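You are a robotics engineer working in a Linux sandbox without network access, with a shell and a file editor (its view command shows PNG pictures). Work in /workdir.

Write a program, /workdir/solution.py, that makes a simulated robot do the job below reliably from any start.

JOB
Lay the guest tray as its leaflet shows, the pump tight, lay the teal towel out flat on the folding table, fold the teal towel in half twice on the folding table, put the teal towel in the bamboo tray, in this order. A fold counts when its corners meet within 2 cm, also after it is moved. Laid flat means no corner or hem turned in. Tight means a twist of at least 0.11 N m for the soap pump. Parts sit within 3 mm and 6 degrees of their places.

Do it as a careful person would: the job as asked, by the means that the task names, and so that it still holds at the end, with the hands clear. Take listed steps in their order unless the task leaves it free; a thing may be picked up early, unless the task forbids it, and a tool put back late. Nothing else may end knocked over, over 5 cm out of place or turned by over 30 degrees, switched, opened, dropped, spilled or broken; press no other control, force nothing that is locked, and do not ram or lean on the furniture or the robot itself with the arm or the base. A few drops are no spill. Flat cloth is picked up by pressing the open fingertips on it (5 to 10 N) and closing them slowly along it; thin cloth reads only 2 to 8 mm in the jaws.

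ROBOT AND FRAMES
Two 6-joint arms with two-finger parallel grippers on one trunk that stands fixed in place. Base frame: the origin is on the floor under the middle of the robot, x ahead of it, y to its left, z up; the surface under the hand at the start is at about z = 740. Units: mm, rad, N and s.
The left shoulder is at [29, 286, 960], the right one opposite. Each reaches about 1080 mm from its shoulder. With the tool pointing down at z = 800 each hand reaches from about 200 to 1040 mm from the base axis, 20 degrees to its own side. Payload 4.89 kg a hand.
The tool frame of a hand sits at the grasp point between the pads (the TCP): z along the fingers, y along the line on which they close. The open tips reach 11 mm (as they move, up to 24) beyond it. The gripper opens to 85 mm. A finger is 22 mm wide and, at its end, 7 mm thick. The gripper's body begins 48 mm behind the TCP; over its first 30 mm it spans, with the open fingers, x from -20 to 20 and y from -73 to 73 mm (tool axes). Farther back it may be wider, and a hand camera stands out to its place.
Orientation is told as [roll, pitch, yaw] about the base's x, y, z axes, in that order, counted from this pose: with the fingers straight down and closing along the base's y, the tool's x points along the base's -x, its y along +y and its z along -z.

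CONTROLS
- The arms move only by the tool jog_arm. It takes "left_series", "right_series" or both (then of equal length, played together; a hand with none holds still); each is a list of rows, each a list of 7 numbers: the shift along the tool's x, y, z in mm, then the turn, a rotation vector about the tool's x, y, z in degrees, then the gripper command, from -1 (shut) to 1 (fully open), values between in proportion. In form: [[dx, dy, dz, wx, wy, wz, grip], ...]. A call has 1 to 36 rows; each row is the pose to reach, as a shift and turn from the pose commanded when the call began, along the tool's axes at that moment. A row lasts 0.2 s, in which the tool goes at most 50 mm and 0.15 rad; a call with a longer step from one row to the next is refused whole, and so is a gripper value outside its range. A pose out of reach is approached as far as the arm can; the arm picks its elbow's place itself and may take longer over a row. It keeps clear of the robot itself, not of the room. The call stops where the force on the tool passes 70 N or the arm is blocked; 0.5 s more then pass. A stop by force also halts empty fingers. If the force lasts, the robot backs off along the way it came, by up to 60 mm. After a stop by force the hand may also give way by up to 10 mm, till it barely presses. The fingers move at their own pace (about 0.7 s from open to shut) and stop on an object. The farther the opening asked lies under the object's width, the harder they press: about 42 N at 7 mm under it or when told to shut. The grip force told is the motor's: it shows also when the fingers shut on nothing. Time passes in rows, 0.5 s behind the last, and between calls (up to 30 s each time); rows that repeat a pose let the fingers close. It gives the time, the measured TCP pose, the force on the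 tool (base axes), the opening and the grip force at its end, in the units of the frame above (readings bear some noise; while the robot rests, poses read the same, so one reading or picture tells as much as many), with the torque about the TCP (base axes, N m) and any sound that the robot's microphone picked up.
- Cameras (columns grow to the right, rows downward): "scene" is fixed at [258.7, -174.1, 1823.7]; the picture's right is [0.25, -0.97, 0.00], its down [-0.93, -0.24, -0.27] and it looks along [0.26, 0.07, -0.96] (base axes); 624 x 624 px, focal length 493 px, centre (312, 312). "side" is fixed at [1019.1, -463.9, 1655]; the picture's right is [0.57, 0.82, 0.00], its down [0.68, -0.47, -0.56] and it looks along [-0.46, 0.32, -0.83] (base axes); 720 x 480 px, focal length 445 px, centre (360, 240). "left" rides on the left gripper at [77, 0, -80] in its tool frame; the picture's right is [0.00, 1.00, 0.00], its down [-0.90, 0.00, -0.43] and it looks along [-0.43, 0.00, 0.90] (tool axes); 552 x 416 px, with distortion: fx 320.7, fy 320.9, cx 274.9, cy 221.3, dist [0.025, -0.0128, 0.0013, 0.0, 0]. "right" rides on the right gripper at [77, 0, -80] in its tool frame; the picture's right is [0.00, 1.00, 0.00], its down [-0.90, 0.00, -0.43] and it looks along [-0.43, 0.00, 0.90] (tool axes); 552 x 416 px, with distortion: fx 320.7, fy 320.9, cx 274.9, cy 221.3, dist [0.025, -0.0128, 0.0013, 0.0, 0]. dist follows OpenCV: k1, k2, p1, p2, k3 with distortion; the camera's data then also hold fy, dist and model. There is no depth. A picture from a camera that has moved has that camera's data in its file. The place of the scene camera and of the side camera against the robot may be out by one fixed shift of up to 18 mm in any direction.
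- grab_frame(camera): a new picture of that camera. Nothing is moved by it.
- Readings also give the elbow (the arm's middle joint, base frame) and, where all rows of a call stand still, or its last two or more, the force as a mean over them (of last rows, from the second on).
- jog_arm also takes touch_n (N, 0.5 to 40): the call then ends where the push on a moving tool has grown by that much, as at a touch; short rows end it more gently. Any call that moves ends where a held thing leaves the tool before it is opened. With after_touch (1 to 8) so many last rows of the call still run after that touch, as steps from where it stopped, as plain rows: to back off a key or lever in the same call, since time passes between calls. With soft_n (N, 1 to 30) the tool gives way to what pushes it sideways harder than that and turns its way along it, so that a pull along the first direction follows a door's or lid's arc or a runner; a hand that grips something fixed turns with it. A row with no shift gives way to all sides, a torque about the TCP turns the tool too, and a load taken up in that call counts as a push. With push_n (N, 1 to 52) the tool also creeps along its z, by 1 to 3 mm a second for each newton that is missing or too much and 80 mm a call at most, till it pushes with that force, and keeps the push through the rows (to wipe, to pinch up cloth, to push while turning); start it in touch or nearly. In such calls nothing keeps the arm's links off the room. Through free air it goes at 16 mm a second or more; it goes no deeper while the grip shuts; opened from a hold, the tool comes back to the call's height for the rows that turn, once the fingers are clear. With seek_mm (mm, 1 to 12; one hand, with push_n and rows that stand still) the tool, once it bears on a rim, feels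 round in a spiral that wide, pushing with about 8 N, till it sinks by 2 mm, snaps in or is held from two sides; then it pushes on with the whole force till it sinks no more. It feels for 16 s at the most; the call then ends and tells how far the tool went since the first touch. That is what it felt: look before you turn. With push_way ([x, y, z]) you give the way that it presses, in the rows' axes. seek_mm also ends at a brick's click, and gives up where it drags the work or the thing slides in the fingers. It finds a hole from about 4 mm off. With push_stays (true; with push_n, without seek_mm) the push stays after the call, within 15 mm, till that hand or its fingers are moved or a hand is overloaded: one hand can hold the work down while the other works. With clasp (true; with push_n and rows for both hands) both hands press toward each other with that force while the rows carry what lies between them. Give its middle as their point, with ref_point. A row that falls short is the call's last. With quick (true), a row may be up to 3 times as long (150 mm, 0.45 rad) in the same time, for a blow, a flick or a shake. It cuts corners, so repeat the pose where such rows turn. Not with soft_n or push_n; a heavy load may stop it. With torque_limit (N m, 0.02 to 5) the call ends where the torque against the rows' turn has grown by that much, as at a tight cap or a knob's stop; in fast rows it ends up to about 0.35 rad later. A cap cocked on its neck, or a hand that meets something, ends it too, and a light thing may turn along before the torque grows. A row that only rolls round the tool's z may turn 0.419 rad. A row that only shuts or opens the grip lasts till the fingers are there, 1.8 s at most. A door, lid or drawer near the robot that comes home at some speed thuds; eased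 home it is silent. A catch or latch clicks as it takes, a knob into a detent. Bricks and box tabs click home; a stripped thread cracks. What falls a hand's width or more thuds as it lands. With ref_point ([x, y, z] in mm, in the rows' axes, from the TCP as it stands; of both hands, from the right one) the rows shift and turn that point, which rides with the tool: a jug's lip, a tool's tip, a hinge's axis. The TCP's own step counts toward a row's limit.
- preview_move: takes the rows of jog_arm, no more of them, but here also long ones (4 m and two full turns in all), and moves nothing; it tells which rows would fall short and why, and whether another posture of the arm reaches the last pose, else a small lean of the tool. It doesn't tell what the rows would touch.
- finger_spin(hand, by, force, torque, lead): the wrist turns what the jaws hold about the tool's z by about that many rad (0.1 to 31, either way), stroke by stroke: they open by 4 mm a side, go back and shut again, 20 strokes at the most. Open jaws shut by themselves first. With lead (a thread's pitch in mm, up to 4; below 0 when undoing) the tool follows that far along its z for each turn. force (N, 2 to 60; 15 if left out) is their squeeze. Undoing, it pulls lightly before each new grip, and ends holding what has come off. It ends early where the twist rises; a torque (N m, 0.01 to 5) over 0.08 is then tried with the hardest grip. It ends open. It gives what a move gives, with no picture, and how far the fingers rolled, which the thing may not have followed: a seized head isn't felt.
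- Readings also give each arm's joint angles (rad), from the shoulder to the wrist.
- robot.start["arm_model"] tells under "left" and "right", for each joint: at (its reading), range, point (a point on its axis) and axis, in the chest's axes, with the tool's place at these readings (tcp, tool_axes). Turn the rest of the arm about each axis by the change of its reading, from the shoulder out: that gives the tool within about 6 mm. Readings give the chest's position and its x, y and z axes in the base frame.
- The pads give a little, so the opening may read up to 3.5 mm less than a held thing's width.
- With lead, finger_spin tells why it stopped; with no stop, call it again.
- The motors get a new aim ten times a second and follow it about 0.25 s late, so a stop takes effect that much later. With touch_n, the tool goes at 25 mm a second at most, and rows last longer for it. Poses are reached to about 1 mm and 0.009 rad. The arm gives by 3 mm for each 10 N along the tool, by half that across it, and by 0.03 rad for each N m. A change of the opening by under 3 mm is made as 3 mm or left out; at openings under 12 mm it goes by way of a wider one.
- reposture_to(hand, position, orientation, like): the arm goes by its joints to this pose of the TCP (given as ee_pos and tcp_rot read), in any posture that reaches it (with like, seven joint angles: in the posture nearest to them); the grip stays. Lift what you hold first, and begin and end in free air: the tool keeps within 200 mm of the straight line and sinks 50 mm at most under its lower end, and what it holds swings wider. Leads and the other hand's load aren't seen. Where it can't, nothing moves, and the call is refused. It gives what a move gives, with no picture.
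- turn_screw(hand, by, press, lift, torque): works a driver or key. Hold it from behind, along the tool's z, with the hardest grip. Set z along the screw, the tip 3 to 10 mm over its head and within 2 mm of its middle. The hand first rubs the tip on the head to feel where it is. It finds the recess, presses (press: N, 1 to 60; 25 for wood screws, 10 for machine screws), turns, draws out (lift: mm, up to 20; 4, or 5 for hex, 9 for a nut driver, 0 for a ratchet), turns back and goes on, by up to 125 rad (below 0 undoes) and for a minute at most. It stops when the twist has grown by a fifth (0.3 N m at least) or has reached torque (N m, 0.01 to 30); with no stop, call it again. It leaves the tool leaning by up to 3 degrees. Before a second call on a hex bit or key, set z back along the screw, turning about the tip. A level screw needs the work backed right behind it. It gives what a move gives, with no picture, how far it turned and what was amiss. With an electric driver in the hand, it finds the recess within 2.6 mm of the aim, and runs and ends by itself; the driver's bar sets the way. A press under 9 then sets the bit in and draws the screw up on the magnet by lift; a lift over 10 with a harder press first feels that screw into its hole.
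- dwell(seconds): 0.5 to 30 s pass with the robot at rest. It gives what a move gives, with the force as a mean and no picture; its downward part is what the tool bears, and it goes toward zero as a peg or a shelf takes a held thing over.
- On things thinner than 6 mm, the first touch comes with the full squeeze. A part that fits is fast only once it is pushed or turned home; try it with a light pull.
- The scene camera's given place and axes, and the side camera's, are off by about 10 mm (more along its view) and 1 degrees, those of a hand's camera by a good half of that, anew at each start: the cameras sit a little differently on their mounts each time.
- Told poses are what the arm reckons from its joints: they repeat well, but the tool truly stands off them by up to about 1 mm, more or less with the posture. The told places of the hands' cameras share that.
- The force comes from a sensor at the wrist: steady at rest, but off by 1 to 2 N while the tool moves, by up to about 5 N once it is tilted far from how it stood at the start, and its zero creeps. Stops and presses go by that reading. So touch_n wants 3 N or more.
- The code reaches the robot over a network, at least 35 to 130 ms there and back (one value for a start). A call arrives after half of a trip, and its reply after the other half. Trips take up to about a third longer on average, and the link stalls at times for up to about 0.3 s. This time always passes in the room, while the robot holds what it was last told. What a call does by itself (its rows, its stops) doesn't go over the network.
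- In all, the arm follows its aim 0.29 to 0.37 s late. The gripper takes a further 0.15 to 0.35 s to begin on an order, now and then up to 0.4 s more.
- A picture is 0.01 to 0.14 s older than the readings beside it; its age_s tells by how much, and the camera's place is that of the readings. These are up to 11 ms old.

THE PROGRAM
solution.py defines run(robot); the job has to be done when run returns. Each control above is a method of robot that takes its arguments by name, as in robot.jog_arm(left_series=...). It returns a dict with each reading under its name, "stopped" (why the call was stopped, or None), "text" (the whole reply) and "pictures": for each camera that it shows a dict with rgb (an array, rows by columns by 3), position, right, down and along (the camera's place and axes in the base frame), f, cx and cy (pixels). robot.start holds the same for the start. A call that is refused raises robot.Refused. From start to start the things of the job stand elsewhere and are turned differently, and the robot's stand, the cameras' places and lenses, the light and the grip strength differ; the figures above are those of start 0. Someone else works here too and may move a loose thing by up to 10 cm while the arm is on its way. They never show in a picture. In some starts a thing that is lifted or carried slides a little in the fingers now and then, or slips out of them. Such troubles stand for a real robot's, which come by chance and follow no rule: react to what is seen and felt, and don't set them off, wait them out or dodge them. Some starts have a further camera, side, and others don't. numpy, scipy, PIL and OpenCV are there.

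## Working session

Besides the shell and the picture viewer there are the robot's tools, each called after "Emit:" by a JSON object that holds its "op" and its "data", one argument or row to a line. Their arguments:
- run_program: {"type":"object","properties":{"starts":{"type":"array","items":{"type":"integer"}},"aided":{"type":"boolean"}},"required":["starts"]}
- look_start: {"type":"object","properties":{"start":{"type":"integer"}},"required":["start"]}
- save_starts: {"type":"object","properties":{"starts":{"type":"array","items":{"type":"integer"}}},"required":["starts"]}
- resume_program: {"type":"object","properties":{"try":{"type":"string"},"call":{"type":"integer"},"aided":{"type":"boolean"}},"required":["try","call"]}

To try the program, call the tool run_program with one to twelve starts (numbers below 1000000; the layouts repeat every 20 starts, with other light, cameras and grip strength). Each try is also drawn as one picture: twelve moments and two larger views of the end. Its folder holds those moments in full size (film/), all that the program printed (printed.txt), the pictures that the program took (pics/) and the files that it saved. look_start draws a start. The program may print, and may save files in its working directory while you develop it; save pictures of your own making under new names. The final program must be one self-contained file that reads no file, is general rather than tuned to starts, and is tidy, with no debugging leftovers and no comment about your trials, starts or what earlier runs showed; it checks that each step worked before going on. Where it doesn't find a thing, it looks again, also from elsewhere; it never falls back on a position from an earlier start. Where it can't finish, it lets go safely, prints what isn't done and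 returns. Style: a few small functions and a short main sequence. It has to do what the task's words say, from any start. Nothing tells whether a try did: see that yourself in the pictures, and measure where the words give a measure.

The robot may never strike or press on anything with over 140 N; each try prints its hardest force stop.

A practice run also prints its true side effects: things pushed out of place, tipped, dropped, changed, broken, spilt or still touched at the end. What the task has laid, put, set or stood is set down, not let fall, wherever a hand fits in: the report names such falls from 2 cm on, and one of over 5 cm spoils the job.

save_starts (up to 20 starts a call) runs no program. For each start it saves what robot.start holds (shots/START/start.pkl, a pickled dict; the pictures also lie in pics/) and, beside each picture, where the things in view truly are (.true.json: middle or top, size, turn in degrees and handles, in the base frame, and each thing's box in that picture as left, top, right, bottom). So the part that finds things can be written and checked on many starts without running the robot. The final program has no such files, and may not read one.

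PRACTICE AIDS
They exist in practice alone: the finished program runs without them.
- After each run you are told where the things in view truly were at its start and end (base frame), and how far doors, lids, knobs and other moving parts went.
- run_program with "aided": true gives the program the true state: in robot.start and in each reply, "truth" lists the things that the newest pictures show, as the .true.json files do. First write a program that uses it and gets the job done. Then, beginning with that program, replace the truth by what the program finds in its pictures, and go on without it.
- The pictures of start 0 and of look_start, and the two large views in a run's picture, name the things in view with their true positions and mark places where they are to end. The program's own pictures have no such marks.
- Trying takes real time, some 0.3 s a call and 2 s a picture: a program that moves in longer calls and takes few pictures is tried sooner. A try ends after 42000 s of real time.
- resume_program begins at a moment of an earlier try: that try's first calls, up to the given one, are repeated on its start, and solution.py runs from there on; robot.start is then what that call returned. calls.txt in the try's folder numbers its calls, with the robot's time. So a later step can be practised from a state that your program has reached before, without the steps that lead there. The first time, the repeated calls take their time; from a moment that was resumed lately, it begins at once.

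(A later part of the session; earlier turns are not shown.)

Emit:
{"op": "run_program", "data": {
  "starts": [228,229,230,231,232,233,234,235,236,237,238,239]
}}

```text
start 228: the program ran to its end; ended at 741 s after 339 calls; force stops 0; side effects: none; picture: runs/046_start228/film.png
truly, at the start (base frame, mm): bamboo tray middle [500.0, -418.0, 750.0], turned -87.0 degrees; square soap bottle middle [523.0, 293.0, 788.0], turned -90.0 degrees; soap dish middle [439.0, 257.0, 757.0], turned -90.0 degrees; guest soap middle [362.0, 257.0, 755.0], turned -90.0 degrees; soap pump middle [515.0, 223.0, 801.0], turned -90.0 degrees; teal towel middle [530.0, -85.0, 763.0], its own corners [[549.0, -71.0, 743.0], [642.0, -44.0, 753.0], [559.0, -159.0, 787.0], [394.0, -13.0, 743.0]], 23% lying open; folding table top [690.0, -330.0, 740.0], turned -90.0 degrees; bamboo tray top [454.0, -420.0, 745.0], turned -87.0 degrees; soap things tray middle [444.0, 257.0, 773.0], turned -90.0 degrees; guest tray leaflet middle [855.0, -139.0, 873.0], turned -99.0 degrees
truly, at the end (base frame, mm): bamboo tray middle [500.0, -418.0, 750.0], turned -87.0 degrees; square soap bottle middle [607.0, -351.0, 789.0], turned -89.0 degrees; soap dish middle [613.0, -454.0, 758.0], turned -87.0 degrees; guest soap middle [613.0, -453.0, 778.0], turned -86.0 degrees; soap pump middle [599.0, -352.0, 818.0], turned -87.0 degrees; teal towel middle [457.0, -433.0, 758.0], its own corners [[378.0, -370.0, 748.0], [383.0, -369.0, 771.0], [383.0, -359.0, 760.0], [381.0, -363.0, 755.0]], 25% lying open; folding table top [690.0, -330.0, 740.0], turned -90.0 degrees; bamboo tray top [454.0, -420.0, 745.0], turned -87.0 degrees
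Trouble: the towel's corners do not meet
The job is done.

start 229: the program ran to its end; ended at 742 s after 372 calls; force stops 0; side effects: none; picture: runs/046_start229/film.png
truly, at the start (base frame, mm): bamboo tray middle [488.0, -331.0, 750.0], turned -79.0 degrees; square soap bottle middle [525.0, 402.0, 788.0], turned -93.0 degrees; soap dish middle [439.0, 372.0, 757.0], turned -93.0 degrees; guest soap middle [362.0, 375.0, 755.0], turned -93.0 degrees; soap pump middle [496.0, 294.0, 771.0], turned -126.0 degrees; teal towel middle [495.0, 67.0, 762.0], its own corners [[514.0, 72.0, 743.0], [614.0, 75.0, 754.0], [448.0, 101.0, 784.0], [375.0, 160.0, 743.0]], 23% lying open; folding table top [690.0, -230.0, 740.0], turned -90.0 degrees; bamboo tray top [443.0, -339.0, 745.0], turned -79.0 degrees; guest tray leaflet middle [846.0, -35.0, 873.0], turned -86.0 degrees; soap things tray middle [444.0, 371.0, 773.0], turned -93.0 degrees
truly, at the end (base frame, mm): bamboo tray middle [488.0, -331.0, 750.0], turned -79.0 degrees; square soap bottle middle [586.0, -252.0, 789.0], turned -82.0 degrees; soap dish middle [605.0, -353.0, 758.0], turned -79.0 degrees; guest soap middle [604.0, -351.0, 778.0], turned -79.0 degrees; soap pump middle [577.0, -253.0, 818.0], turned -81.0 degrees; teal towel middle [442.0, -351.0, 758.0], its own corners [[358.0, -296.0, 762.0], [353.0, -300.0, 758.0], [355.0, -300.0, 750.0], [358.0, -299.0, 770.0]], 25% lying open; folding table top [690.0, -230.0, 740.0], turned -90.0 degrees; bamboo tray top [443.0, -340.0, 745.0], turned -79.0 degrees
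The job is done.

start 230: the program ran to its end; ended at 1002 s after 450 calls; force stops 0; side effects: none; picture: runs/046_start230/film.png
truly, at the start (base frame, mm): bamboo tray middle [568.0, -358.0, 750.0], turned -83.0 degrees; square soap bottle middle [572.0, 416.0, 788.0], turned -91.0 degrees; soap dish middle [486.0, 383.0, 757.0], turned -91.0 degrees; guest soap middle [409.0, 384.0, 755.0], turned -91.0 degrees; soap pump middle [358.0, 326.0, 768.0], turned 60.0 degrees; teal towel middle [575.0, 21.0, 761.0], its own corners [[593.0, 26.0, 743.0], [689.0, 51.0, 754.0], [540.0, 47.0, 778.0], [436.0, 93.0, 743.0]], 25% lying open; folding table top [740.0, -230.0, 740.0], turned -90.0 degrees; bamboo tray top [522.0, -363.0, 745.0], turned -83.0 degrees; soap things tray middle [491.0, 382.0, 773.0], turned -91.0 degrees
truly, at the end (base frame, mm): bamboo tray middle [569.0, -357.0, 750.0], turned -83.0 degrees; square soap bottle middle [672.0, -284.0, 789.0], turned -85.0 degrees; soap dish middle [684.0, -385.0, 758.0], turned -83.0 degrees; guest soap middle [685.0, -386.0, 778.0], turned -83.0 degrees; soap pump middle [663.0, -285.0, 818.0], turned -83.0 degrees; teal towel middle [532.0, -387.0, 758.0], its own corners [[455.0, -319.0, 761.0], [456.0, -322.0, 752.0], [452.0, -327.0, 748.0], [453.0, -326.0, 766.0]], 25% lying open; folding table top [740.0, -230.0, 740.0], turned -90.0 degrees; bamboo tray top [523.0, -363.0, 745.0], turned -83.0 degrees
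Trouble: the fingers did not close on the thing
The job is done.

start 231: the program ran to its end; ended at 626 s after 302 calls; force stops 0; side effects: none; picture: runs/046_start231/film.png
truly, at the start (base frame, mm): bamboo tray middle [501.0, -410.0, 750.0], turned -71.0 degrees; square soap bottle middle [535.0, 210.0, 788.0], turned -96.0 degrees; soap dish middle [447.0, 185.0, 757.0], turned -96.0 degrees; guest soap middle [370.0, 193.0, 755.0], turned -96.0 degrees; soap pump middle [519.0, 142.0, 801.0], turned -96.0 degrees; teal towel middle [495.0, -97.0, 761.0], its own corners [[513.0, -93.0, 743.0], [615.0, -90.0, 754.0], [463.0, -63.0, 778.0], [368.0, -5.0, 743.0]], 24% lying open; folding table top [690.0, -380.0, 740.0], turned -90.0 degrees; bamboo tray top [457.0, -425.0, 745.0], turned -71.0 degrees; soap things tray middle [452.0, 184.0, 773.0], turned -96.0 degrees; guest tray leaflet middle [847.0, -173.0, 873.0], turned -90.0 degrees
truly, at the end (base frame, mm): bamboo tray middle [499.0, -409.0, 750.0], turned -71.0 degrees; square soap bottle middle [585.0, -317.0, 789.0], turned -73.0 degrees; soap dish middle [618.0, -413.0, 758.0], turned -72.0 degrees; guest soap middle [616.0, -413.0, 778.0], turned -71.0 degrees; soap pump middle [577.0, -319.0, 818.0], turned -75.0 degrees; teal towel middle [460.0, -438.0, 758.0], its own corners [[363.0, -392.0, 765.0], [370.0, -391.0, 758.0], [371.0, -392.0, 748.0], [377.0, -393.0, 768.0]], 26% lying open; folding table top [690.0, -380.0, 740.0], turned -90.0 degrees; bamboo tray top [456.0, -424.0, 745.0], turned -71.0 degrees
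The job is done.

start 232: the program ran to its end; ended at 1091 s after 474 calls; force stops 0; side effects: none; picture: runs/046_start232/film.png
truly, at the start (base frame, mm): bamboo tray middle [610.0, -301.0, 750.0], turned -66.0 degrees; square soap bottle middle [617.0, 405.0, 788.0], turned -87.0 degrees; soap dish middle [534.0, 365.0, 757.0], turned -87.0 degrees; guest soap middle [457.0, 361.0, 755.0], turned -87.0 degrees; soap pump middle [612.0, 335.0, 801.0], turned -87.0 degrees; teal towel middle [653.0, 56.0, 761.0], its own corners [[669.0, 63.0, 743.0], [767.0, 72.0, 753.0], [628.0, 90.0, 776.0], [525.0, 145.0, 743.0]], 25% lying open; folding table top [790.0, -230.0, 740.0], turned -90.0 degrees; bamboo tray top [568.0, -320.0, 745.0], turned -66.0 degrees; soap things tray middle [539.0, 366.0, 773.0], turned -87.0 degrees
truly, at the end (base frame, mm): bamboo tray middle [609.0, -302.0, 750.0], turned -66.0 degrees; square soap bottle middle [687.0, -203.0, 789.0], turned -68.0 degrees; soap dish middle [728.0, -296.0, 758.0], turned -66.0 degrees; guest soap middle [728.0, -296.0, 778.0], turned -66.0 degrees; soap pump middle [679.0, -206.0, 818.0], turned -66.0 degrees; teal towel middle [570.0, -328.0, 757.0], its own corners [[475.0, -286.0, 753.0], [477.0, -287.0, 748.0], [480.0, -299.0, 771.0], [476.0, -285.0, 759.0]], 26% lying open; folding table top [790.0, -230.0, 740.0], turned -90.0 degrees; bamboo tray top [567.0, -321.0, 745.0], turned -66.0 degrees
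Trouble: stopped in row 2 (left hand): the held thing left the tool; the commanded pose is now the measured one
Trouble: the towel's corners do not meet
The job is done.

start 233: the program ran to its end; ended at 1061 s after 464 calls; force stops 0; side effects: none; picture: runs/046_start233/film.png
truly, at the start (base frame, mm): bamboo tray middle [632.0, -351.0, 750.0], turned -93.0 degrees; square soap bottle middle [685.0, 298.0, 788.0], turned -89.0 degrees; soap dish middle [601.0, 261.0, 757.0], turned -89.0 degrees; guest soap middle [524.0, 260.0, 755.0], turned -89.0 degrees; soap pump middle [448.0, 303.0, 751.0], turned 173.0 degrees; teal towel middle [662.0, -31.0, 762.0], its own corners [[682.0, -26.0, 743.0], [782.0, -23.0, 752.0], [614.0, 7.0, 788.0], [544.0, 60.0, 743.0]], 24% lying open; folding table top [840.0, -330.0, 740.0], turned -90.0 degrees; bamboo tray top [586.0, -349.0, 745.0], turned -93.0 degrees; soap things tray middle [606.0, 262.0, 773.0], turned -89.0 degrees
truly, at the end (base frame, mm): bamboo tray middle [633.0, -349.0, 750.0], turned -95.0 degrees; square soap bottle middle [749.0, -298.0, 789.0], turned -97.0 degrees; soap dish middle [741.0, -400.0, 758.0], turned -94.0 degrees; guest soap middle [742.0, -401.0, 778.0], turned -95.0 degrees; soap pump middle [740.0, -297.0, 818.0], turned -99.0 degrees; teal towel middle [588.0, -358.0, 758.0], its own corners [[527.0, -277.0, 760.0], [523.0, -275.0, 754.0], [522.0, -280.0, 748.0], [529.0, -282.0, 770.0]], 25% lying open; folding table top [840.0, -330.0, 740.0], turned -90.0 degrees; bamboo tray top [588.0, -346.0, 745.0], turned -95.0 degrees
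The job is done.

start 234: the program ran to its end; ended at 1535 s after 663 calls; force stops 0; side effects: none; picture: runs/046_start234/film.png
truly, at the start (base frame, mm): bamboo tray middle [565.0, -374.0, 750.0], turned -109.0 degrees; square soap bottle middle [586.0, 375.0, 788.0], turned -89.0 degrees; soap dish middle [501.0, 339.0, 757.0], turned -89.0 degrees; guest soap middle [424.0, 338.0, 755.0], turned -89.0 degrees; soap pump middle [524.0, 271.0, 764.0], turned 84.0 degrees; teal towel middle [568.0, -29.0, 761.0], its own corners [[586.0, -24.0, 743.0], [686.0, -4.0, 754.0], [533.0, 1.0, 778.0], [428.0, 43.0, 743.0]], 24% lying open; folding table top [740.0, -280.0, 740.0], turned -90.0 degrees; bamboo tray top [522.0, -359.0, 745.0], turned -109.0 degrees; soap things tray middle [506.0, 339.0, 773.0], turned -89.0 degrees
truly, at the end (base frame, mm): bamboo tray middle [567.0, -372.0, 750.0], turned -111.0 degrees; square soap bottle middle [692.0, -355.0, 789.0], turned -112.0 degrees; soap dish middle [657.0, -451.0, 758.0], turned -110.0 degrees; guest soap middle [656.0, -450.0, 778.0], turned -111.0 degrees; soap pump middle [684.0, -351.0, 818.0], turned -112.0 degrees; teal towel middle [528.0, -364.0, 759.0], its own corners [[479.0, -275.0, 748.0], [492.0, -270.0, 755.0], [495.0, -268.0, 760.0], [490.0, -274.0, 772.0]], 25% lying open; folding table top [740.0, -280.0, 740.0], turned -90.0 degrees; bamboo tray top [524.0, -356.0, 745.0], turned -111.0 degrees
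Trouble: the fingers met something on their way down
Trouble: the towel's corners do not meet
Trouble: the fingers did not get the cloth
The job is done.

start 235: the program ran to its end; ended at 1019 s after 451 calls; force stops 0; side effects: none; picture: runs/046_start235/film.png
truly, at the start (base frame, mm): bamboo tray middle [566.0, -337.0, 750.0], turned -76.0 degrees; square soap bottle middle [570.0, 450.0, 788.0], turned -90.0 degrees; soap dish middle [484.0, 416.0, 757.0], turned -90.0 degrees; guest soap middle [407.0, 416.0, 755.0], turned -90.0 degrees; soap pump middle [561.0, 380.0, 801.0], turned -90.0 degrees; teal towel middle [579.0, 85.0, 761.0], its own corners [[599.0, 90.0, 742.0], [697.0, 114.0, 755.0], [534.0, 109.0, 779.0], [437.0, 151.0, 743.0]], 24% lying open; folding table top [740.0, -180.0, 740.0], turned -90.0 degrees; bamboo tray top [521.0, -348.0, 745.0], turned -76.0 degrees; soap things tray middle [489.0, 416.0, 773.0], turned -90.0 degrees; guest tray leaflet middle [905.0, 4.0, 873.0], turned -82.0 degrees
truly, at the end (base frame, mm): bamboo tray middle [566.0, -337.0, 750.0], turned -76.0 degrees; square soap bottle middle [659.0, -252.0, 789.0], turned -78.0 degrees; soap dish middle [683.0, -351.0, 758.0], turned -76.0 degrees; guest soap middle [683.0, -351.0, 778.0], turned -76.0 degrees; soap pump middle [650.0, -253.0, 818.0], turned -79.0 degrees; teal towel middle [521.0, -355.0, 757.0], its own corners [[435.0, -296.0, 753.0], [435.0, -305.0, 748.0], [433.0, -307.0, 765.0], [436.0, -294.0, 758.0]], 26% lying open; folding table top [740.0, -180.0, 740.0], turned -90.0 degrees; bamboo tray top [521.0, -348.0, 745.0], turned -76.0 degrees
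Trouble: the towel's corners do not meet
The job is done.

start 236: the program ran to its end; ended at 1209 s after 510 calls; force stops 0; side effects: none; picture: runs/046_start236/film.png
truly, at the start (base frame, mm): bamboo tray middle [517.0, -446.0, 750.0], turned -74.0 degrees; square soap bottle middle [520.0, 291.0, 788.0], turned -93.0 degrees; soap dish middle [434.0, 260.0, 757.0], turned -93.0 degrees; guest soap middle [357.0, 263.0, 755.0], turned -93.0 degrees; soap pump middle [367.0, 316.0, 770.0], turned -70.0 degrees; teal towel middle [491.0, 14.0, 761.0], its own corners [[510.0, 18.0, 742.0], [611.0, 30.0, 755.0], [455.0, 44.0, 780.0], [359.0, 92.0, 743.0]], 24% lying open; folding table top [690.0, -280.0, 740.0], turned -90.0 degrees; bamboo tray top [473.0, -459.0, 745.0], turned -74.0 degrees; guest tray leaflet middle [871.0, -71.0, 873.0], turned -89.0 degrees; soap things tray middle [439.0, 260.0, 773.0], turned -93.0 degrees
truly, at the end (base frame, mm): bamboo tray middle [517.0, -446.0, 750.0], turned -74.0 degrees; square soap bottle middle [607.0, -357.0, 789.0], turned -76.0 degrees; soap dish middle [635.0, -456.0, 758.0], turned -74.0 degrees; guest soap middle [635.0, -455.0, 778.0], turned -74.0 degrees; soap pump middle [599.0, -359.0, 818.0], turned -80.0 degrees; teal towel middle [476.0, -468.0, 758.0], its own corners [[386.0, -417.0, 755.0], [390.0, -412.0, 759.0], [395.0, -418.0, 771.0], [386.0, -420.0, 749.0]], 26% lying open; folding table top [690.0, -280.0, 740.0], turned -90.0 degrees; bamboo tray top [473.0, -459.0, 745.0], turned -74.0 degrees
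Trouble: the towel's corners do not meet
The job is done.

start 237: the program ran to its end; ended at 1524 s after 709 calls; force stops 0; side effects: none; picture: runs/046_start237/film.png
truly, at the start (base frame, mm): bamboo tray middle [515.0, -355.0, 750.0], turned -99.0 degrees; square soap bottle middle [528.0, 334.0, 788.0], turned -100.0 degrees; soap dish middle [438.0, 313.0, 757.0], turned -100.0 degrees; guest soap middle [362.0, 326.0, 755.0], turned -100.0 degrees; soap pump middle [381.0, 243.0, 768.0], turned 128.0 degrees; teal towel middle [506.0, -14.0, 765.0], its own corners [[528.0, -1.0, 743.0], [625.0, 20.0, 755.0], [526.0, -94.0, 785.0], [372.0, 50.0, 743.0]], 23% lying open; folding table top [690.0, -280.0, 740.0], turned -90.0 degrees; bamboo tray top [470.0, -348.0, 745.0], turned -99.0 degrees; soap things tray middle [443.0, 313.0, 773.0], turned -100.0 degrees
truly, at the end (base frame, mm): bamboo tray middle [515.0, -355.0, 750.0], turned -99.0 degrees; square soap bottle middle [634.0, -312.0, 789.0], turned -101.0 degrees; soap dish middle [619.0, -412.0, 758.0], turned -99.0 degrees; guest soap middle [618.0, -413.0, 778.0], turned -99.0 degrees; soap pump middle [625.0, -311.0, 818.0], turned -97.0 degrees; teal towel middle [469.0, -362.0, 758.0], its own corners [[408.0, -281.0, 748.0], [410.0, -286.0, 773.0], [411.0, -275.0, 758.0], [411.0, -276.0, 753.0]], 26% lying open; folding table top [690.0, -280.0, 740.0], turned -90.0 degrees; bamboo tray top [470.0, -348.0, 745.0], turned -99.0 degrees
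Trouble: the towel's corners do not meet
The job is done.

start 238: the program ran to its end; ended at 1652 s after 693 calls; force stops 0; side effects: none; picture: runs/046_start238/film.png
truly, at the start (base frame, mm): bamboo tray middle [583.0, -227.0, 750.0], turned -83.0 degrees; square soap bottle middle [628.0, 398.0, 788.0], turned -88.0 degrees; soap dish middle [545.0, 360.0, 757.0], turned -88.0 degrees; guest soap middle [468.0, 356.0, 755.0], turned -88.0 degrees; soap pump middle [623.0, 328.0, 801.0], turned -88.0 degrees; teal towel middle [650.0, 4.0, 763.0], its own corners [[670.0, 19.0, 743.0], [761.0, 49.0, 753.0], [674.0, -70.0, 784.0], [513.0, 77.0, 743.0]], 23% lying open; folding table top [790.0, -230.0, 740.0], turned -90.0 degrees; bamboo tray top [537.0, -233.0, 745.0], turned -83.0 degrees; soap things tray middle [550.0, 360.0, 773.0], turned -88.0 degrees
truly, at the end (base frame, mm): bamboo tray middle [583.0, -227.0, 750.0], turned -83.0 degrees; square soap bottle middle [684.0, -153.0, 789.0], turned -83.0 degrees; soap dish middle [697.0, -254.0, 758.0], turned -83.0 degrees; guest soap middle [697.0, -254.0, 778.0], turned -83.0 degrees; soap pump middle [676.0, -154.0, 818.0], turned -82.0 degrees; teal towel middle [538.0, -243.0, 758.0], its own corners [[463.0, -171.0, 753.0], [460.0, -174.0, 761.0], [464.0, -182.0, 772.0], [461.0, -178.0, 748.0]], 25% lying open; folding table top [790.0, -230.0, 740.0], turned -90.0 degrees; bamboo tray top [537.0, -233.0, 745.0], turned -83.0 degrees
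Trouble: the left camera's pictures do not agree
Trouble: the towel's corners do not meet
Trouble: the towel's corners do not meet
Trouble: the towel's corners do not meet
Trouble: the fingers did not get the cloth
The job is done.

start 239: the program ran to its end; ended at 865 s after 385 calls; force stops 0; side effects: none; picture: runs/046_start239/film.png
truly, at the start (base frame, mm): bamboo tray middle [551.0, -213.0, 750.0], turned -85.0 degrees; square soap bottle middle [567.0, 448.0, 788.0], turned -88.0 degrees; soap dish middle [484.0, 410.0, 757.0], turned -88.0 degrees; guest soap middle [407.0, 407.0, 755.0], turned -88.0 degrees; soap pump middle [542.0, 305.0, 751.0], turned -101.0 degrees; teal towel middle [599.0, 98.0, 764.0], its own corners [[618.0, 108.0, 743.0], [713.0, 125.0, 752.0], [582.0, 28.0, 769.0], [469.0, 178.0, 743.0]], 24% lying open; folding table top [740.0, -180.0, 740.0], turned -90.0 degrees; bamboo tray top [505.0, -217.0, 745.0], turned -85.0 degrees; soap things tray middle [489.0, 410.0, 773.0], turned -88.0 degrees; guest tray leaflet middle [872.0, 30.0, 873.0], turned -88.0 degrees
truly, at the end (base frame, mm): bamboo tray middle [551.0, -213.0, 750.0], turned -85.0 degrees; square soap bottle middle [657.0, -144.0, 789.0], turned -87.0 degrees; soap dish middle [666.0, -246.0, 758.0], turned -85.0 degrees; guest soap middle [665.0, -247.0, 778.0], turned -85.0 degrees; soap pump middle [648.0, -145.0, 818.0], turned -82.0 degrees; teal towel middle [511.0, -226.0, 758.0], its own corners [[442.0, -155.0, 763.0], [435.0, -156.0, 760.0], [434.0, -156.0, 748.0], [440.0, -162.0, 768.0]], 26% lying open; folding table top [740.0, -180.0, 740.0], turned -90.0 degrees; bamboo tray top [505.0, -217.0, 745.0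], turned -85.0 degrees
Trouble: the fingers did not close on the thing
The job is done.
```

```bash
cd /workdir; ls runs/046_start236 runs/046_start236/film; cat runs/046_start236/printed.txt; tail -3 runs/046_start236/calls.txt
```

```text
runs/046_start236:
calls.txt
film
film.png
pics
printed.txt
solution.py

runs/046_start236/film:
00_0s.png
01_42s.png
02_79s.png
03_125s.png
04_190s.png
05_272s.png
06_386s.png
07_548s.png
08_763s.png
09_892s.png
10_1045s.png
11_1209s.png
Trouble: the towel's corners do not meet
The job is done.
508 1206.2 s jog_arm
509 1206.3 s grab_frame
510 1209.2 s jog_arm
```

View /workdir/runs/046_start236/film.png

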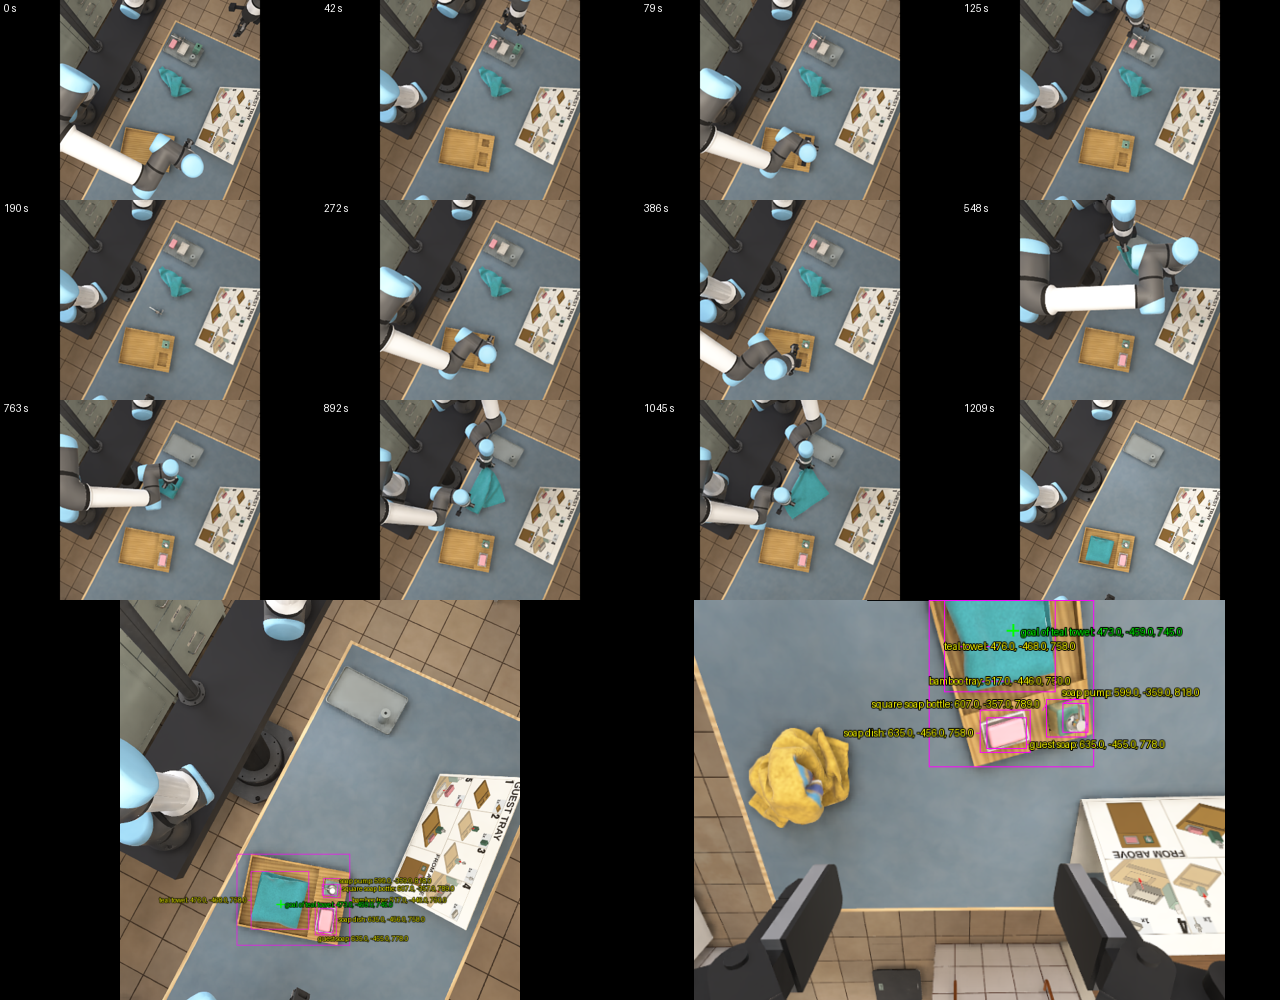

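```bash
cd /workdir; cat src/g_pump.py
```

```text
# ---------------------------------------------------------------- mounting the pump

COLLAR, COLLAR_WIDTH = 76.0, 30.0
TIP_IN_STAND, TIP_ON_NECK = TABLE + 14, TABLE + 37
THREAD = 4 * np.pi - 0.08
ROLL = np.array([0, 0, 0, 0, 0, 1.0])


def neck(rig):
    return rig.places[BOTTLE.name][:3]


def round_views(rig, hand, target, distance):
    return [rig.glance(hand, target, distance, yaw) for yaw in (0, -1, 1)]


def pump_on_bottle(rig):
    place = placed(BOTTLE_PART.place, view_tray(rig))
    views = round_views(rig, "right", at(place, TABLE + 110), 200)
    fits = [standing_pump(views, place, TIP_ON_NECK + lift, 8) for lift in (-5, 2)]
    pump, value = max(fits, key=lambda fit: fit[1])
    note("on bottle", pump.tip - place, np.degrees(wrap(bearing(pump.spout) - rig.places[TRAY.name][3] - np.pi)), value)
    rig.places[BOTTLE.name][:2] = (pump.tip[:2] + place[:2]) / 2 if value > 0.38 else place[:2]
    return pump if value > 0.38 else None


def check_standing(rig, pump):
    """Looks closely with the hand that reaches the pump and, if possible, the bottle too."""
    hand = max(HANDS, key=lambda each: min(spare_reach(each, at(point, CLEAR + 30)) for point in (pump.tip, neck(rig))))
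    hand = hand if spare_reach(hand, at(pump.tip, CLEAR + 30)) > 0 else OTHER[hand]
    return hand, *standing_pump(round_views(rig, hand, pump.tip + UP * 80, 200), pump.tip, TIP_IN_STAND, 15)


def check_lying(rig, pump, limit):
    """Looks closely from above and from both sides."""
    middle = pump.tip + 40 * pump.axis
    hand = "left" if spare_reach("left", at(middle, CLEAR)) > 40 else "right"
    views = [rig.glance(hand, middle, 250, bearing(pump.axis) + quarter * np.pi / 2, lean)
             for quarter, lean in ((1, -0.3), (0, 0.15), (-1, -0.3))]
    return hand, *lying_pump(views, middle, limit)


def find_pump(rig):
    """The loose pump, standing or lying, and the hand that is to take it."""
    limit = far_limit(rig)
    for spot in lookouts(rig.places["pump"]):
        views = round_views(rig, nearer_hand(spot), spot, 400)
        pump, value = standing_pump(views, spot, TIP_IN_STAND, 150)
        note("standing", pump.tip, pump.spout, value)
        if value > 0.38 and norm(pump.tip[:2] - neck(rig)[:2]) > 40:
            hand, pump, value = check_standing(rig, pump)
            note("close", pump.tip, pump.spout, value)
            if value > 0.42:
                return pump, hand
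        pump, value = lying_pump(views, spot, limit)
        note("lying", pump.tip, pump.axis, value)
        if value > 0.35:
            hand, pump, value = check_lying(rig, pump, limit)
            note("close", pump.tip, pump.axis, value)
            if value > 0.55:
                return pump, hand
    raise Trouble("the pump is not to be seen")


def grip_collar(rig, hand, pump):
    close_on(rig, hand, pump.tip + UP * COLLAR, tool_axes(wrap(bearing(pump.spout), np.pi)), COLLAR_WIDTH)


def grip_lying(rig, hand, pump):
    """Grips the lying pump by its collar or else by its tube, wherever the fingers get well past it."""
    axes = tool_axes(bearing(pump.axis))
    for needed, (along, width) in product((7, 2), ((58, COLLAR_WIDTH), (30, 5), (10, 5))):
        point = pump.tip + along * pump.axis
        low = at(point, max(point[2] - 15, TABLE + 1) + tip_reach(width))
        rig.opening[hand] = width + 13
        rig.travel(hand, at(low, ABOVE), axes)
        touched = rig.move(hand, low, axes, touch_n=4)
        depth = point[2] + tip_reach(width) - rig.position(hand)[2]
        note("lying grip", along, touched, depth)
        if depth > needed:
            rig.shift(hand, UP * (1 + touched))
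            squeeze(rig, hand, width)
            return width


def offer(rig, pump):
    """The left hand tilts the pump's head up toward the right shoulder; gives the pump as it then is."""
    own = np.array([pump.tip - rig.position("left"), pump.axis, pump.spout]) @ rig.axes("left")
    own[:2, 1] = 0
    axes = tool_axes(-2.3, np.arcsin(pump.axis[2]) / 2 - np.pi / 4)
    away = free_spot(rig, HANDS) - SHOULDER["right"]
    spot = SHOULDER["right"] + unit(away) * max(norm(away), 560)
    rig.travel("left", at(spot, TABLE + 160) - axes @ (own[0] + COLLAR * own[1]), axes)
    tip, axis, spout = own @ rig.axes("left").T
    return Pump(rig.position("left") + tip, unit(axis), spout)


def hand_over(rig, pump):
    """The right hand takes the collar from the left one, crosswise, with its camera on the spout's side."""
    collar, front = pump.tip + COLLAR * pump.axis, rig.axes("left")[:, 1]
    front = front * np.sign(front @ pump.spout)
    axes = np.c_[front, np.cross(front, pump.axis), -pump.axis]
    rig.opening["right"] = COLLAR_WIDTH + 20
    rig.fly("right", collar + 55 * pump.axis, axes)
    rig.settle("right", collar + 55 * pump.axis, axes)
    try:
        if rig.move("right", collar, axes, touch_n=6):
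            note("met", (rig.position("right") - collar) @ axes, rig.force("right") @ axes)
            raise Trouble("the right hand met something at the pump")
        rig.settle("right", collar, axes)
        squeeze(rig, "right", COLLAR_WIDTH)
    except Trouble:
        rig.shift("right", 120 * pump.axis)
        raise
    note("handed", rig.force("left"), rig.force("right"))
    rig.grip("left", COLLAR_WIDTH + 14)
    rig.shift("left", -70 * rig.axes("left")[:, 2])


def take_pump(rig):
    """Gets the pump's collar into a hand that reaches the bottle, and gives that hand."""
    for _ in range(4):
        pump, hand = find_pump(rig)
        rig.places["pump"], rig.load = pump.tip, "pump"
        if pump.axis is UP:
            grip_collar(rig, hand, pump)
            rig.shift(hand, UP * 70)
            if spare_reach(hand, at(neck(rig), CLEAR + 20)) > 5:
                return hand
            set_aside(rig, hand, tipped=True)
            continue
        width = grip_lying(rig, hand, pump)
        if width is None:
            raise Trouble("the fingers find no room round the pump")
        if hand == "left" and width == COLLAR_WIDTH:
            hand_over(rig, offer(rig, pump))
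            return "right"
        set_aside(rig, hand)
    raise Trouble("no hand gets the pump to the bottle")


def drop_in(rig, hand):
    """Lowers the held pump's tube into the bottle, and gives the hand."""
    seat, axes = at(neck(rig), TIP_ON_NECK + COLLAR), tool_axes(rig.places[TRAY.name][3])
    rig.travel(hand, seat + UP * 90, axes)
    for x, y in ((0, 0), (4, 0), (-4, 0), (0, 4), (0, -4), (8, 0), (-8, 0), (12, 0), (-12, 0)):
        over = seat + axes @ [x, y, -72]
        rig.move(hand, over, axes)
        rig.settle(hand, over, axes, COLLAR)
        touched = rig.shift(hand, -UP * 32, touch_n=3)
        note("drop", x, y, touched, rig.position(hand) - seat)
        if not touched:
            return hand
        rig.move(hand, at(rig.position(hand), over[2]))
    set_aside(rig, hand, tipped=True)
    raise Trouble("the pump's tube did not go into the bottle")


def twist(rig, hand, angle):
    """Turns the held collar clockwise by angle; tells whether it became tight on the way."""
    goal, rest = rig.yaw(hand) - angle, rig.twisting(hand)
    turns = np.linspace(0, np.degrees(angle), int(abs(angle) / 0.12) + 2)[1:]
    if rig.steps(hand, np.outer(turns, ROLL), push_n=4, torque_limit=0.13):
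        note("torque", np.degrees(rig.yaw(hand) - goal), rig.twisting(hand), rig.state["stopped"][:100])
        for _ in range(int((rig.yaw(hand) - goal) / 0.05)):
            rig.steps(hand, [3 * ROLL] * 3)
            note("twist", np.degrees(rig.yaw(hand) - goal), rig.twisting(hand), rest)
            if rig.twisting(hand) - rest > 0.17:
                return True
    return False


def turn_collar(rig, hand, angle):
    """Turns the held collar clockwise by angle, half a turn to a grip; gives the turn at which it was tight, or 0."""
    place, way, turned = at(neck(rig), TIP_ON_NECK + COLLAR + 1), np.sign(angle), 0
    for _ in range(9):
        yaw = rig.yaw(hand)
        tight = twist(rig, hand, way * min(way * (angle - turned), max(way * yaw + 1.6, 1)))
        turned += yaw - rig.yaw(hand)
        note("stroke", np.degrees(turned), rig.position(hand) - place, rig.twisting(hand), tight)
        if tight or way * (angle - turned) < 0.03:
            break
        axes = tool_axes(wrap(rig.yaw(hand), np.pi, way * 0.7))
        rig.grip(hand, 85)
        rig.move(hand, place, axes)
        rig.settle(hand, place, axes)
        squeeze(rig, hand, COLLAR_WIDTH)
    return turned if tight else 0


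def aim_spout(rig, hand):
    """The tool's axes at which the held pump has to meet the thread for its spout to end as the leaflet shows."""
    view, axes = rig.look(hand), rig.axes(hand)
    view.clear[:] = True
    spout = find_spout([view], rig.position(hand) + COLLAR * axes[:, 2], -axes[:, 2], axes[:, 0])
    note("held spout", np.degrees(bearing(spout @ axes)))
    return tool_axes(rig.places[TRAY.name][3] + THREAD + bearing(spout @ axes))


def seat_collar(rig, hand, axes):
    """Taps the collar on the neck's rim, then at ever new points round the middle, till it sinks over the neck."""
    over, heights = at(neck(rig), TIP_ON_NECK + COLLAR + 16), []
    for offset in [(0, 3)] + [heading(2.4 * k) * np.sqrt(k) * (0.7, 0.35) for k in range(45)]:
        point = over + axes @ at(offset, 0)
        rig.follow({hand: (at(rig.position(hand), over[2]), None)}, {hand: (point, axes)})
        rig.settle(hand, point, axes, 25)
        rig.shift(hand, -UP * 24, touch_n=3, pace=1.5)
        heights.append(rig.position(hand)[2])
        note("tap", np.array(offset), heights[-1] - TIP_ON_NECK - COLLAR)
        if len(heights) > 1 and heights[-1] < np.median(heights[:-1]) - 2.3:
            return
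        over[2] = np.median(heights) + 3


def unscrew(rig, hand, extra=0.0):
    """Undoes the held pump, turning on by extra beyond the start of the thread, and lifts it just off the neck."""
    rig.steps(hand, np.outer([6, 12, 18, 24], -ROLL))
    turn_collar(rig, hand, -THREAD - extra)
    rig.steps(hand, np.outer(range(1, 9), [0, 0, -1, 0, 0, -5]))


def screw_on(rig, hand, lead):
    """Sets the pump on the neck and screws it down; takes it off again unless it is tight at the end of the thread."""
    rig.places["pump"], rig.load = neck(rig), None
    seat_collar(rig, hand, turn(UP * lead) @ aim_spout(rig, hand))
    note("dropped")
    if turn_collar(rig, hand, THREAD + 2 * np.pi) < THREAD - np.pi / 2:
        unscrew(rig, hand)
        rig.load = "pump"
        rig.shift(hand, UP * 70)
        set_aside(rig, hand, tipped=True)
        raise Trouble("the pump does not get tight")
    let_go(rig, hand)


def spout_error(rig, pump):
    """How far anticlockwise the spout stands from pointing toward the tray's large compartment."""
    return wrap(bearing(-pump.spout) - rig.places[TRAY.name][3])


def take_off(rig, pump):
    """Unscrews the pump from the bottle, and gives the hand that holds it."""
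    grip_collar(rig, "right", pump)
    unscrew(rig, "right", wrap(-spout_error(rig, pump), near=np.pi - 0.2))
    return "right"


def mount_pump(rig):
    """Screws the pump tight on the bottle, and sets it on anew till its spout points as the leaflet shows."""
    rig.load, lead = None, 0.0
    pump = pump_on_bottle(rig) if norm(rig.places["pump"][:2] - neck(rig)[:2]) < 100 else None
    for again in range(6):
        screw_on(rig, take_off(rig, pump) if pump else drop_in(rig, take_pump(rig)), lead)
        pump = pump_on_bottle(rig)
        if not pump:
            raise Trouble("the pump is not seen on the bottle")
        error = spout_error(rig, pump) - 0.005
        if abs(error) < 0.06:
            return
        lead -= 0.45 * error if again and abs(error) < 0.25 else 0
    raise Trouble("the pump's spout does not point the right way")
```

```bash
cd /workdir; cat src/d_rig.py src/e_survey.py
```

```text
# ---------------------------------------------------------------- the arms

CAMERA = np.array([77.0, 0.0, -80.0])
SIDE = {"left": 1, "right": -1}
OTHER = {"left": "right", "right": "left"}
SHOULDER = {hand: np.array([60.0, 420.0 * SIDE[hand]]) for hand in HANDS}
PARK = {hand: np.array([600.0, 550.0 * SIDE[hand], 1250.0]) for hand in HANDS}
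CLEAR = TABLE + 190


def spare_reach(hand, point):
    """How much farther out than point the hand reaches with the tool pointing down."""
    return 925 - (point[..., 2] - TABLE) ** 2 / 1400 - norm(point[..., :2] - SHOULDER[hand], axis=-1)


def nearer_hand(point):
    return "left" if point[1] > 0 else "right"


def swing(hand, point):
    """The tool's yaw at point when the wrist is in the middle of its range."""
    way = point[:2] - SHOULDER[hand]
    return bearing(way) + SIDE[hand] * np.arcsin(min(140 / norm(way), 1))


def tip_reach(opening):
    """How far the fingertips stand beyond the TCP at this opening."""
    return 24 - 13 * (opening / 85) ** 2.2


def split_axes(axes, near):
    """Tool axes as a lean (rotation vector about x and y) and a yaw close to near."""
    normal = np.cross(-UP, axes[:, 2])
    lean = unit(normal) * np.arctan2(norm(normal), -axes[2, 2])
    return np.r_[lean[:2], wrap(bearing(-turn(-lean) @ axes[:, 0]), near=near)]


def view_pose(target, distance, yaw=0.0, lean=0.0):
    """The tool pose from which the camera sees target above the fingers."""
    axes = tool_axes(yaw, lean)
    return target - axes @ (distance * unit([-0.2, 0, 0.98]) + CAMERA), axes


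class Rig:
    """The robot, its latest readings and what it has found out about its cameras and the table."""

    def __init__(self, robot):
        self.robot, self.state = robot, robot.start
        self.opening = {hand: 85.0 for hand in HANDS}
        self.mount = {hand: np.zeros(6) for hand in HANDS}
        self.places, self.dazzled, self.load = {}, [], None
        self.bare = self.free = self.spot = None

    def jog(self, **arguments):
        """Tells whether the move ended at a touch that was asked for; any other stop is trouble."""
        self.state = self.robot.jog_arm(**arguments)
        stopped = self.state["stopped"]
        if stopped and ("left the tool" in stopped or not {"touch_n", "torque_limit", "seek_mm"} & set(arguments)):
            raise Trouble(stopped)
        return bool(stopped)

    def steps(self, hand, steps, **options):
        """Plays shifts and turns given in the tool's own axes."""
        return self.jog(**{hand + "_series": [[*step, self.opening[hand] / 42.5 - 1] for step in steps]}, **options)

    def position(self, hand):
        return np.array(self.state[hand + "_ee_pos"], float)

    def axes(self, hand):
        return tool_axes(*self.state[hand + "_tcp_rot"][::-1])

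    def yaw(self, hand):
        """The tool's yaw as the joints give it, not wrapped round."""
        joints = self.state[hand + "_joint angles"]
        return SIDE[hand] * (joints[6] - joints[0])

    def width(self, hand):
        return self.state[hand + "_gripper_width"]

    def twisting(self, hand):
        return self.state[hand + "_ft_torque"][2]

    def look(self, hand):
        picture = self.robot.grab_frame(camera=hand)["pictures"][hand]
        return View(picture, self.mount[hand], shut=self.width(hand) < 40)

    def plan(self, stages, pace):
        """Poses in small steps through stages, each a dict of hand: (position, axes); None keeps a value."""
        hands = list(stages[0])
        now = np.array([np.r_[self.position(hand), split_axes(self.axes(hand), self.yaw(hand))] for hand in hands])
        steps = []
        for stage in stages:
            goal = now.copy()
            for row, hand in zip(goal, hands):
                position, axes = stage[hand]
                row[:3] = row[:3] if position is None else position
                row[3:] = row[3:] if axes is None else split_axes(axes, swing(hand, row))
                row[5] = np.clip(row[5], swing(hand, row) - 3, swing(hand, row) + 3)
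            way = goal - now
            count = max(norm(way[:, :3], axis=1).max() / pace, norm(way[:, 3:], axis=1).max() / 0.11, 1)
            steps += list(np.linspace(now, goal, int(np.ceil(count)) + 1)[1:])
            now = goal
        return {hand: [(s[k, :3], turn(at(s[k, 3:], 0)) @ tool_axes(s[k, 5])) for s in steps]
                for k, hand in enumerate(hands)}

    def rows(self, hand, poses):
        position, axes = self.position(hand), self.axes(hand)
        return [[*(p - position) @ axes, *Rotation.from_matrix(axes.T @ a).as_rotvec(degrees=True),
                 self.opening[hand] / 42.5 - 1] for p, a in poses]

    def follow(self, *stages, pace=45, **options):
        """Moves through the stages; tells whether a touch ended the move."""
        plan = self.plan(stages, pace)
        for first in range(0, len(next(iter(plan.values()))), 36):
            series = {hand + "_series": self.rows(hand, plan[hand][first:first + 36]) for hand in plan}
            if self.jog(**series, **options):
                return True
        return False

    def move(self, hand, position=None, axes=None, **options):
        return self.follow({hand: (position, axes)}, **options)

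    def shift(self, hand, way, **options):
        return self.move(hand, self.position(hand) + way, **options)

    def settle(self, hand, position, axes, depth=0.0):
        """Works off the error of the point at this depth along the tool."""
        for _ in range(5):
            now, frame = self.position(hand), self.axes(hand)
            miss = position - now + depth * (axes - frame)[:, 2]
            twist = Rotation.from_matrix(frame.T @ axes).as_rotvec()[2]
            if norm(miss) > 15:
                raise Trouble("the arm does not get there")
            if norm(miss[:2]) < 0.35 and abs(miss[2]) < 1 and abs(twist) < 0.006:
                break
            self.move(hand, now + 0.6 * miss, frame @ turn(UP * 0.6 * twist))

    def grip(self, hand, opening, **options):
        self.opening[hand] = opening
        self.steps(hand, np.zeros((1, 6)), **options)
        return self.width(hand)

    def fly(self, hand, position, axes):
        """Goes up, across and down to a pose."""
        now = self.position(hand)
        high = max(min(now[2], position[2]), CLEAR)
        self.follow({hand: (at(now, max(now[2], high)), None)},
                    {hand: (at(position, max(position[2], high)), axes)}, {hand: (position, axes)})

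    def park(self, hand):
        if norm(self.position(hand) - PARK[hand]) > 20:
            self.fly(hand, PARK[hand], tool_axes())

    def travel(self, hand, position, axes):
        self.park(OTHER[hand])
        self.fly(hand, position, axes)

    def glance(self, hand, target, distance, yaw=0.0, lean=0.0):
        """A picture of target from this hand (the other if this one is overexposed), aslant if it is far."""
        position, axes = view_pose(target, distance, yaw, lean)
        if self.dazzled == [hand] and spare_reach(OTHER[hand], position) > -260:
            hand = OTHER[hand]
        back = at(unit(SHOULDER[hand] - position[:2]), 0) * max(0, 10 + 250 * lean - spare_reach(hand, position))
        camera = position + axes @ CAMERA
        axes = turn(np.cross(unit(target - camera), unit(target - camera - back))) @ axes
        self.opening[hand] = 85
        with suppress(self.robot.Refused):
            self.travel(hand, camera + back - axes @ CAMERA, axes)
        return self.look(hand)


# ---------------------------------------------------------------- finding things

def lookouts(near):
    """Places to look at: near first, then the whole table."""
    spots = [np.array(spot, float) for spot in product((430, 680), (-520, -180, 160, 500))]
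    return [at(spot, TABLE + 20) for spot in [near, *sorted(spots, key=lambda spot: norm(spot - near[:2]))]]


def search(rig, shape, *others):
    """A rough pose of the shape, or of one of its other looks, wherever it is on the table."""
    guess = rig.places.get(shape.name)
    for lean, spot in product((0.1, -0.3), lookouts(np.array([550.0, 0.0]) if guess is None else guess)):
        view = rig.glance(nearer_hand(spot), spot, 430, 0, lean)
        for look in (shape, *others):
            pose = detect([view], look, TABLE + 2 * (shape is not TRAY))
            if pose is not None:
                return pose
    raise Trouble(f"the {shape.name} is not to be seen")


def overview(rig):
    """Pictures that cover the table; notes where it is bare."""
    views = []
    for pitch in (0.33, -0.1):
        rig.opening = {hand: 85.0 for hand in HANDS}
        rig.follow({hand: (at(rig.position(hand), max(rig.position(hand)[2], CLEAR)), None) for hand in HANDS},
                   {hand: (np.array([610, 265 * SIDE[hand], 1270]), tool_axes(0, pitch)) for hand in HANDS})
        views += [rig.look(hand) for hand in HANDS if rig.dazzled != [hand]]
    for hand, ahead in product(rig.dazzled, (400, 650)):
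        views.append(rig.glance(hand, at((ahead, 240 * SIDE[hand]), TABLE), 600, 0, 0.05))
    rig.bare = bare_table(views)
    return views


def measure_camera(rig, hand, shapes, distance):
    """Finds how the hand's camera really sits, from pictures of things taken from several sides."""
    poses = np.array([rig.places[shape.name] for shape in shapes])
    target = at(poses.mean(0), TABLE + 20)
    rig.mount[hand][:] = 0
    views = [rig.glance(hand, target, distance * share, yaw, lean)
             for yaw, lean, share in ((-1.2, 0, 1), (0, -0.2, 0.95), (0, 0.2, 0.7), (1.2, 0, 1), (np.pi / 2, 0.1, 0.7))]
    found = [(shape, detect(views[1:2], shape, pose[2], pose)) for shape, pose in zip(shapes, poses)]
    found = [(shape, pose) for shape, pose in found if pose is not None]
    poses, share = calibrate(views, found) if found else ([], 0)
    note("calibration", hand, share, rig.mount[hand] * [1, 1, 1, 1000, 1000, 1000], len(found))
    if share < 0.45 or norm(rig.mount[hand][3:]) > 0.08:
        rig.mount[hand][:] = 0
        raise Trouble(f"the {hand} camera's pictures do not agree")
    rig.places.update({shape.name: pose for (shape, _), pose in zip(found, poses)})


def survey(rig):
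    """Finds the trays' things and the bare table, and measures both hand cameras."""
    views = overview(rig)
    for shape in (TRAY, BOTTLE, DISH, SOAP):
        pose = detect(views, shape, TABLE + 4 * (shape is not TRAY))
        rig.places[shape.name] = search(rig, shape) if pose is None else pose
    measure_camera(rig, "right", [TRAY], 430)
    measure_camera(rig, "left", [BOTTLE, DISH, SOAP], 330)
    rig.places["pump"] = rig.places[DISH.name]
    rig.dazzled = [hand for hand, view in zip(HANDS, views) if np.median(view.rgb) > 210]
    if rig.dazzled:
        overview(rig)


def close_views(rig, hand, target):
    return [rig.glance(hand, target, 240, 0, lean) for lean in (-0.3, 0.15)][::-1]


def locate(rig, shape, choose_hand):
    """The hand that is to take a part, and the part's shape and pose as it rests, from two close pictures."""
    for _ in range(4):
        guess = rig.places[shape.name]
        hand = choose_hand(guess)
        look, pose, share = fit_part(close_views(rig, hand, guess[:3] + UP * shape.size[2]), shape, guess)
        note("locate", shape.name, hand, look.size, pose, share)
        rig.places[shape.name] = pose[:4] if share > 0.5 else search(rig, shape, *toppled(shape))
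        if share > 0.5 and norm(pose[:2] - guess[:2]) < 50 and choose_hand(pose) == hand:
            return hand, look, pose
    raise Trouble(f"the {shape.name} is not seen well enough to be gripped")


def top_is_ahead(rig, hand, shape, pose):
    """Whether a toppled part's top is toward its x: of its two ends, the top has more to be seen on it."""
    face = np.insert(table_grid((0, 0), 36, 2), 0, 50, axis=2) * shape.size / 100 + UP * shape.size[2] / 2

    def detail(end):
        view = rig.glance(hand, pose[:3], 280, pose[3] + np.pi * (end > 0), -0.5)
        return norm(view.sample(slopes(view), view.project(placed(face * [end, 1, 1], pose))), axis=2).mean()

    return detail(1) > detail(-1)


def view_tray(rig):
    """Takes the bamboo tray's pose anew."""
    for _ in range(3):
        tray = rig.places[TRAY.name]
        views = [rig.glance("right", placed([ahead, 0, 20], tray), distance, tray[3] + yaw, lean)
                 for ahead, distance, yaw, lean in ((90, 280, 0, -0.25), (60, 300, np.pi / 2, 0))]
        pose, share = fit_pose(views, TRAY, tray)
        note("tray", pose, share)
        rig.places[TRAY.name] = pose if share > 0.6 else search(rig, TRAY)
        if share > 0.6:
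            return pose
    raise Trouble("the bamboo tray is not seen well enough")
```

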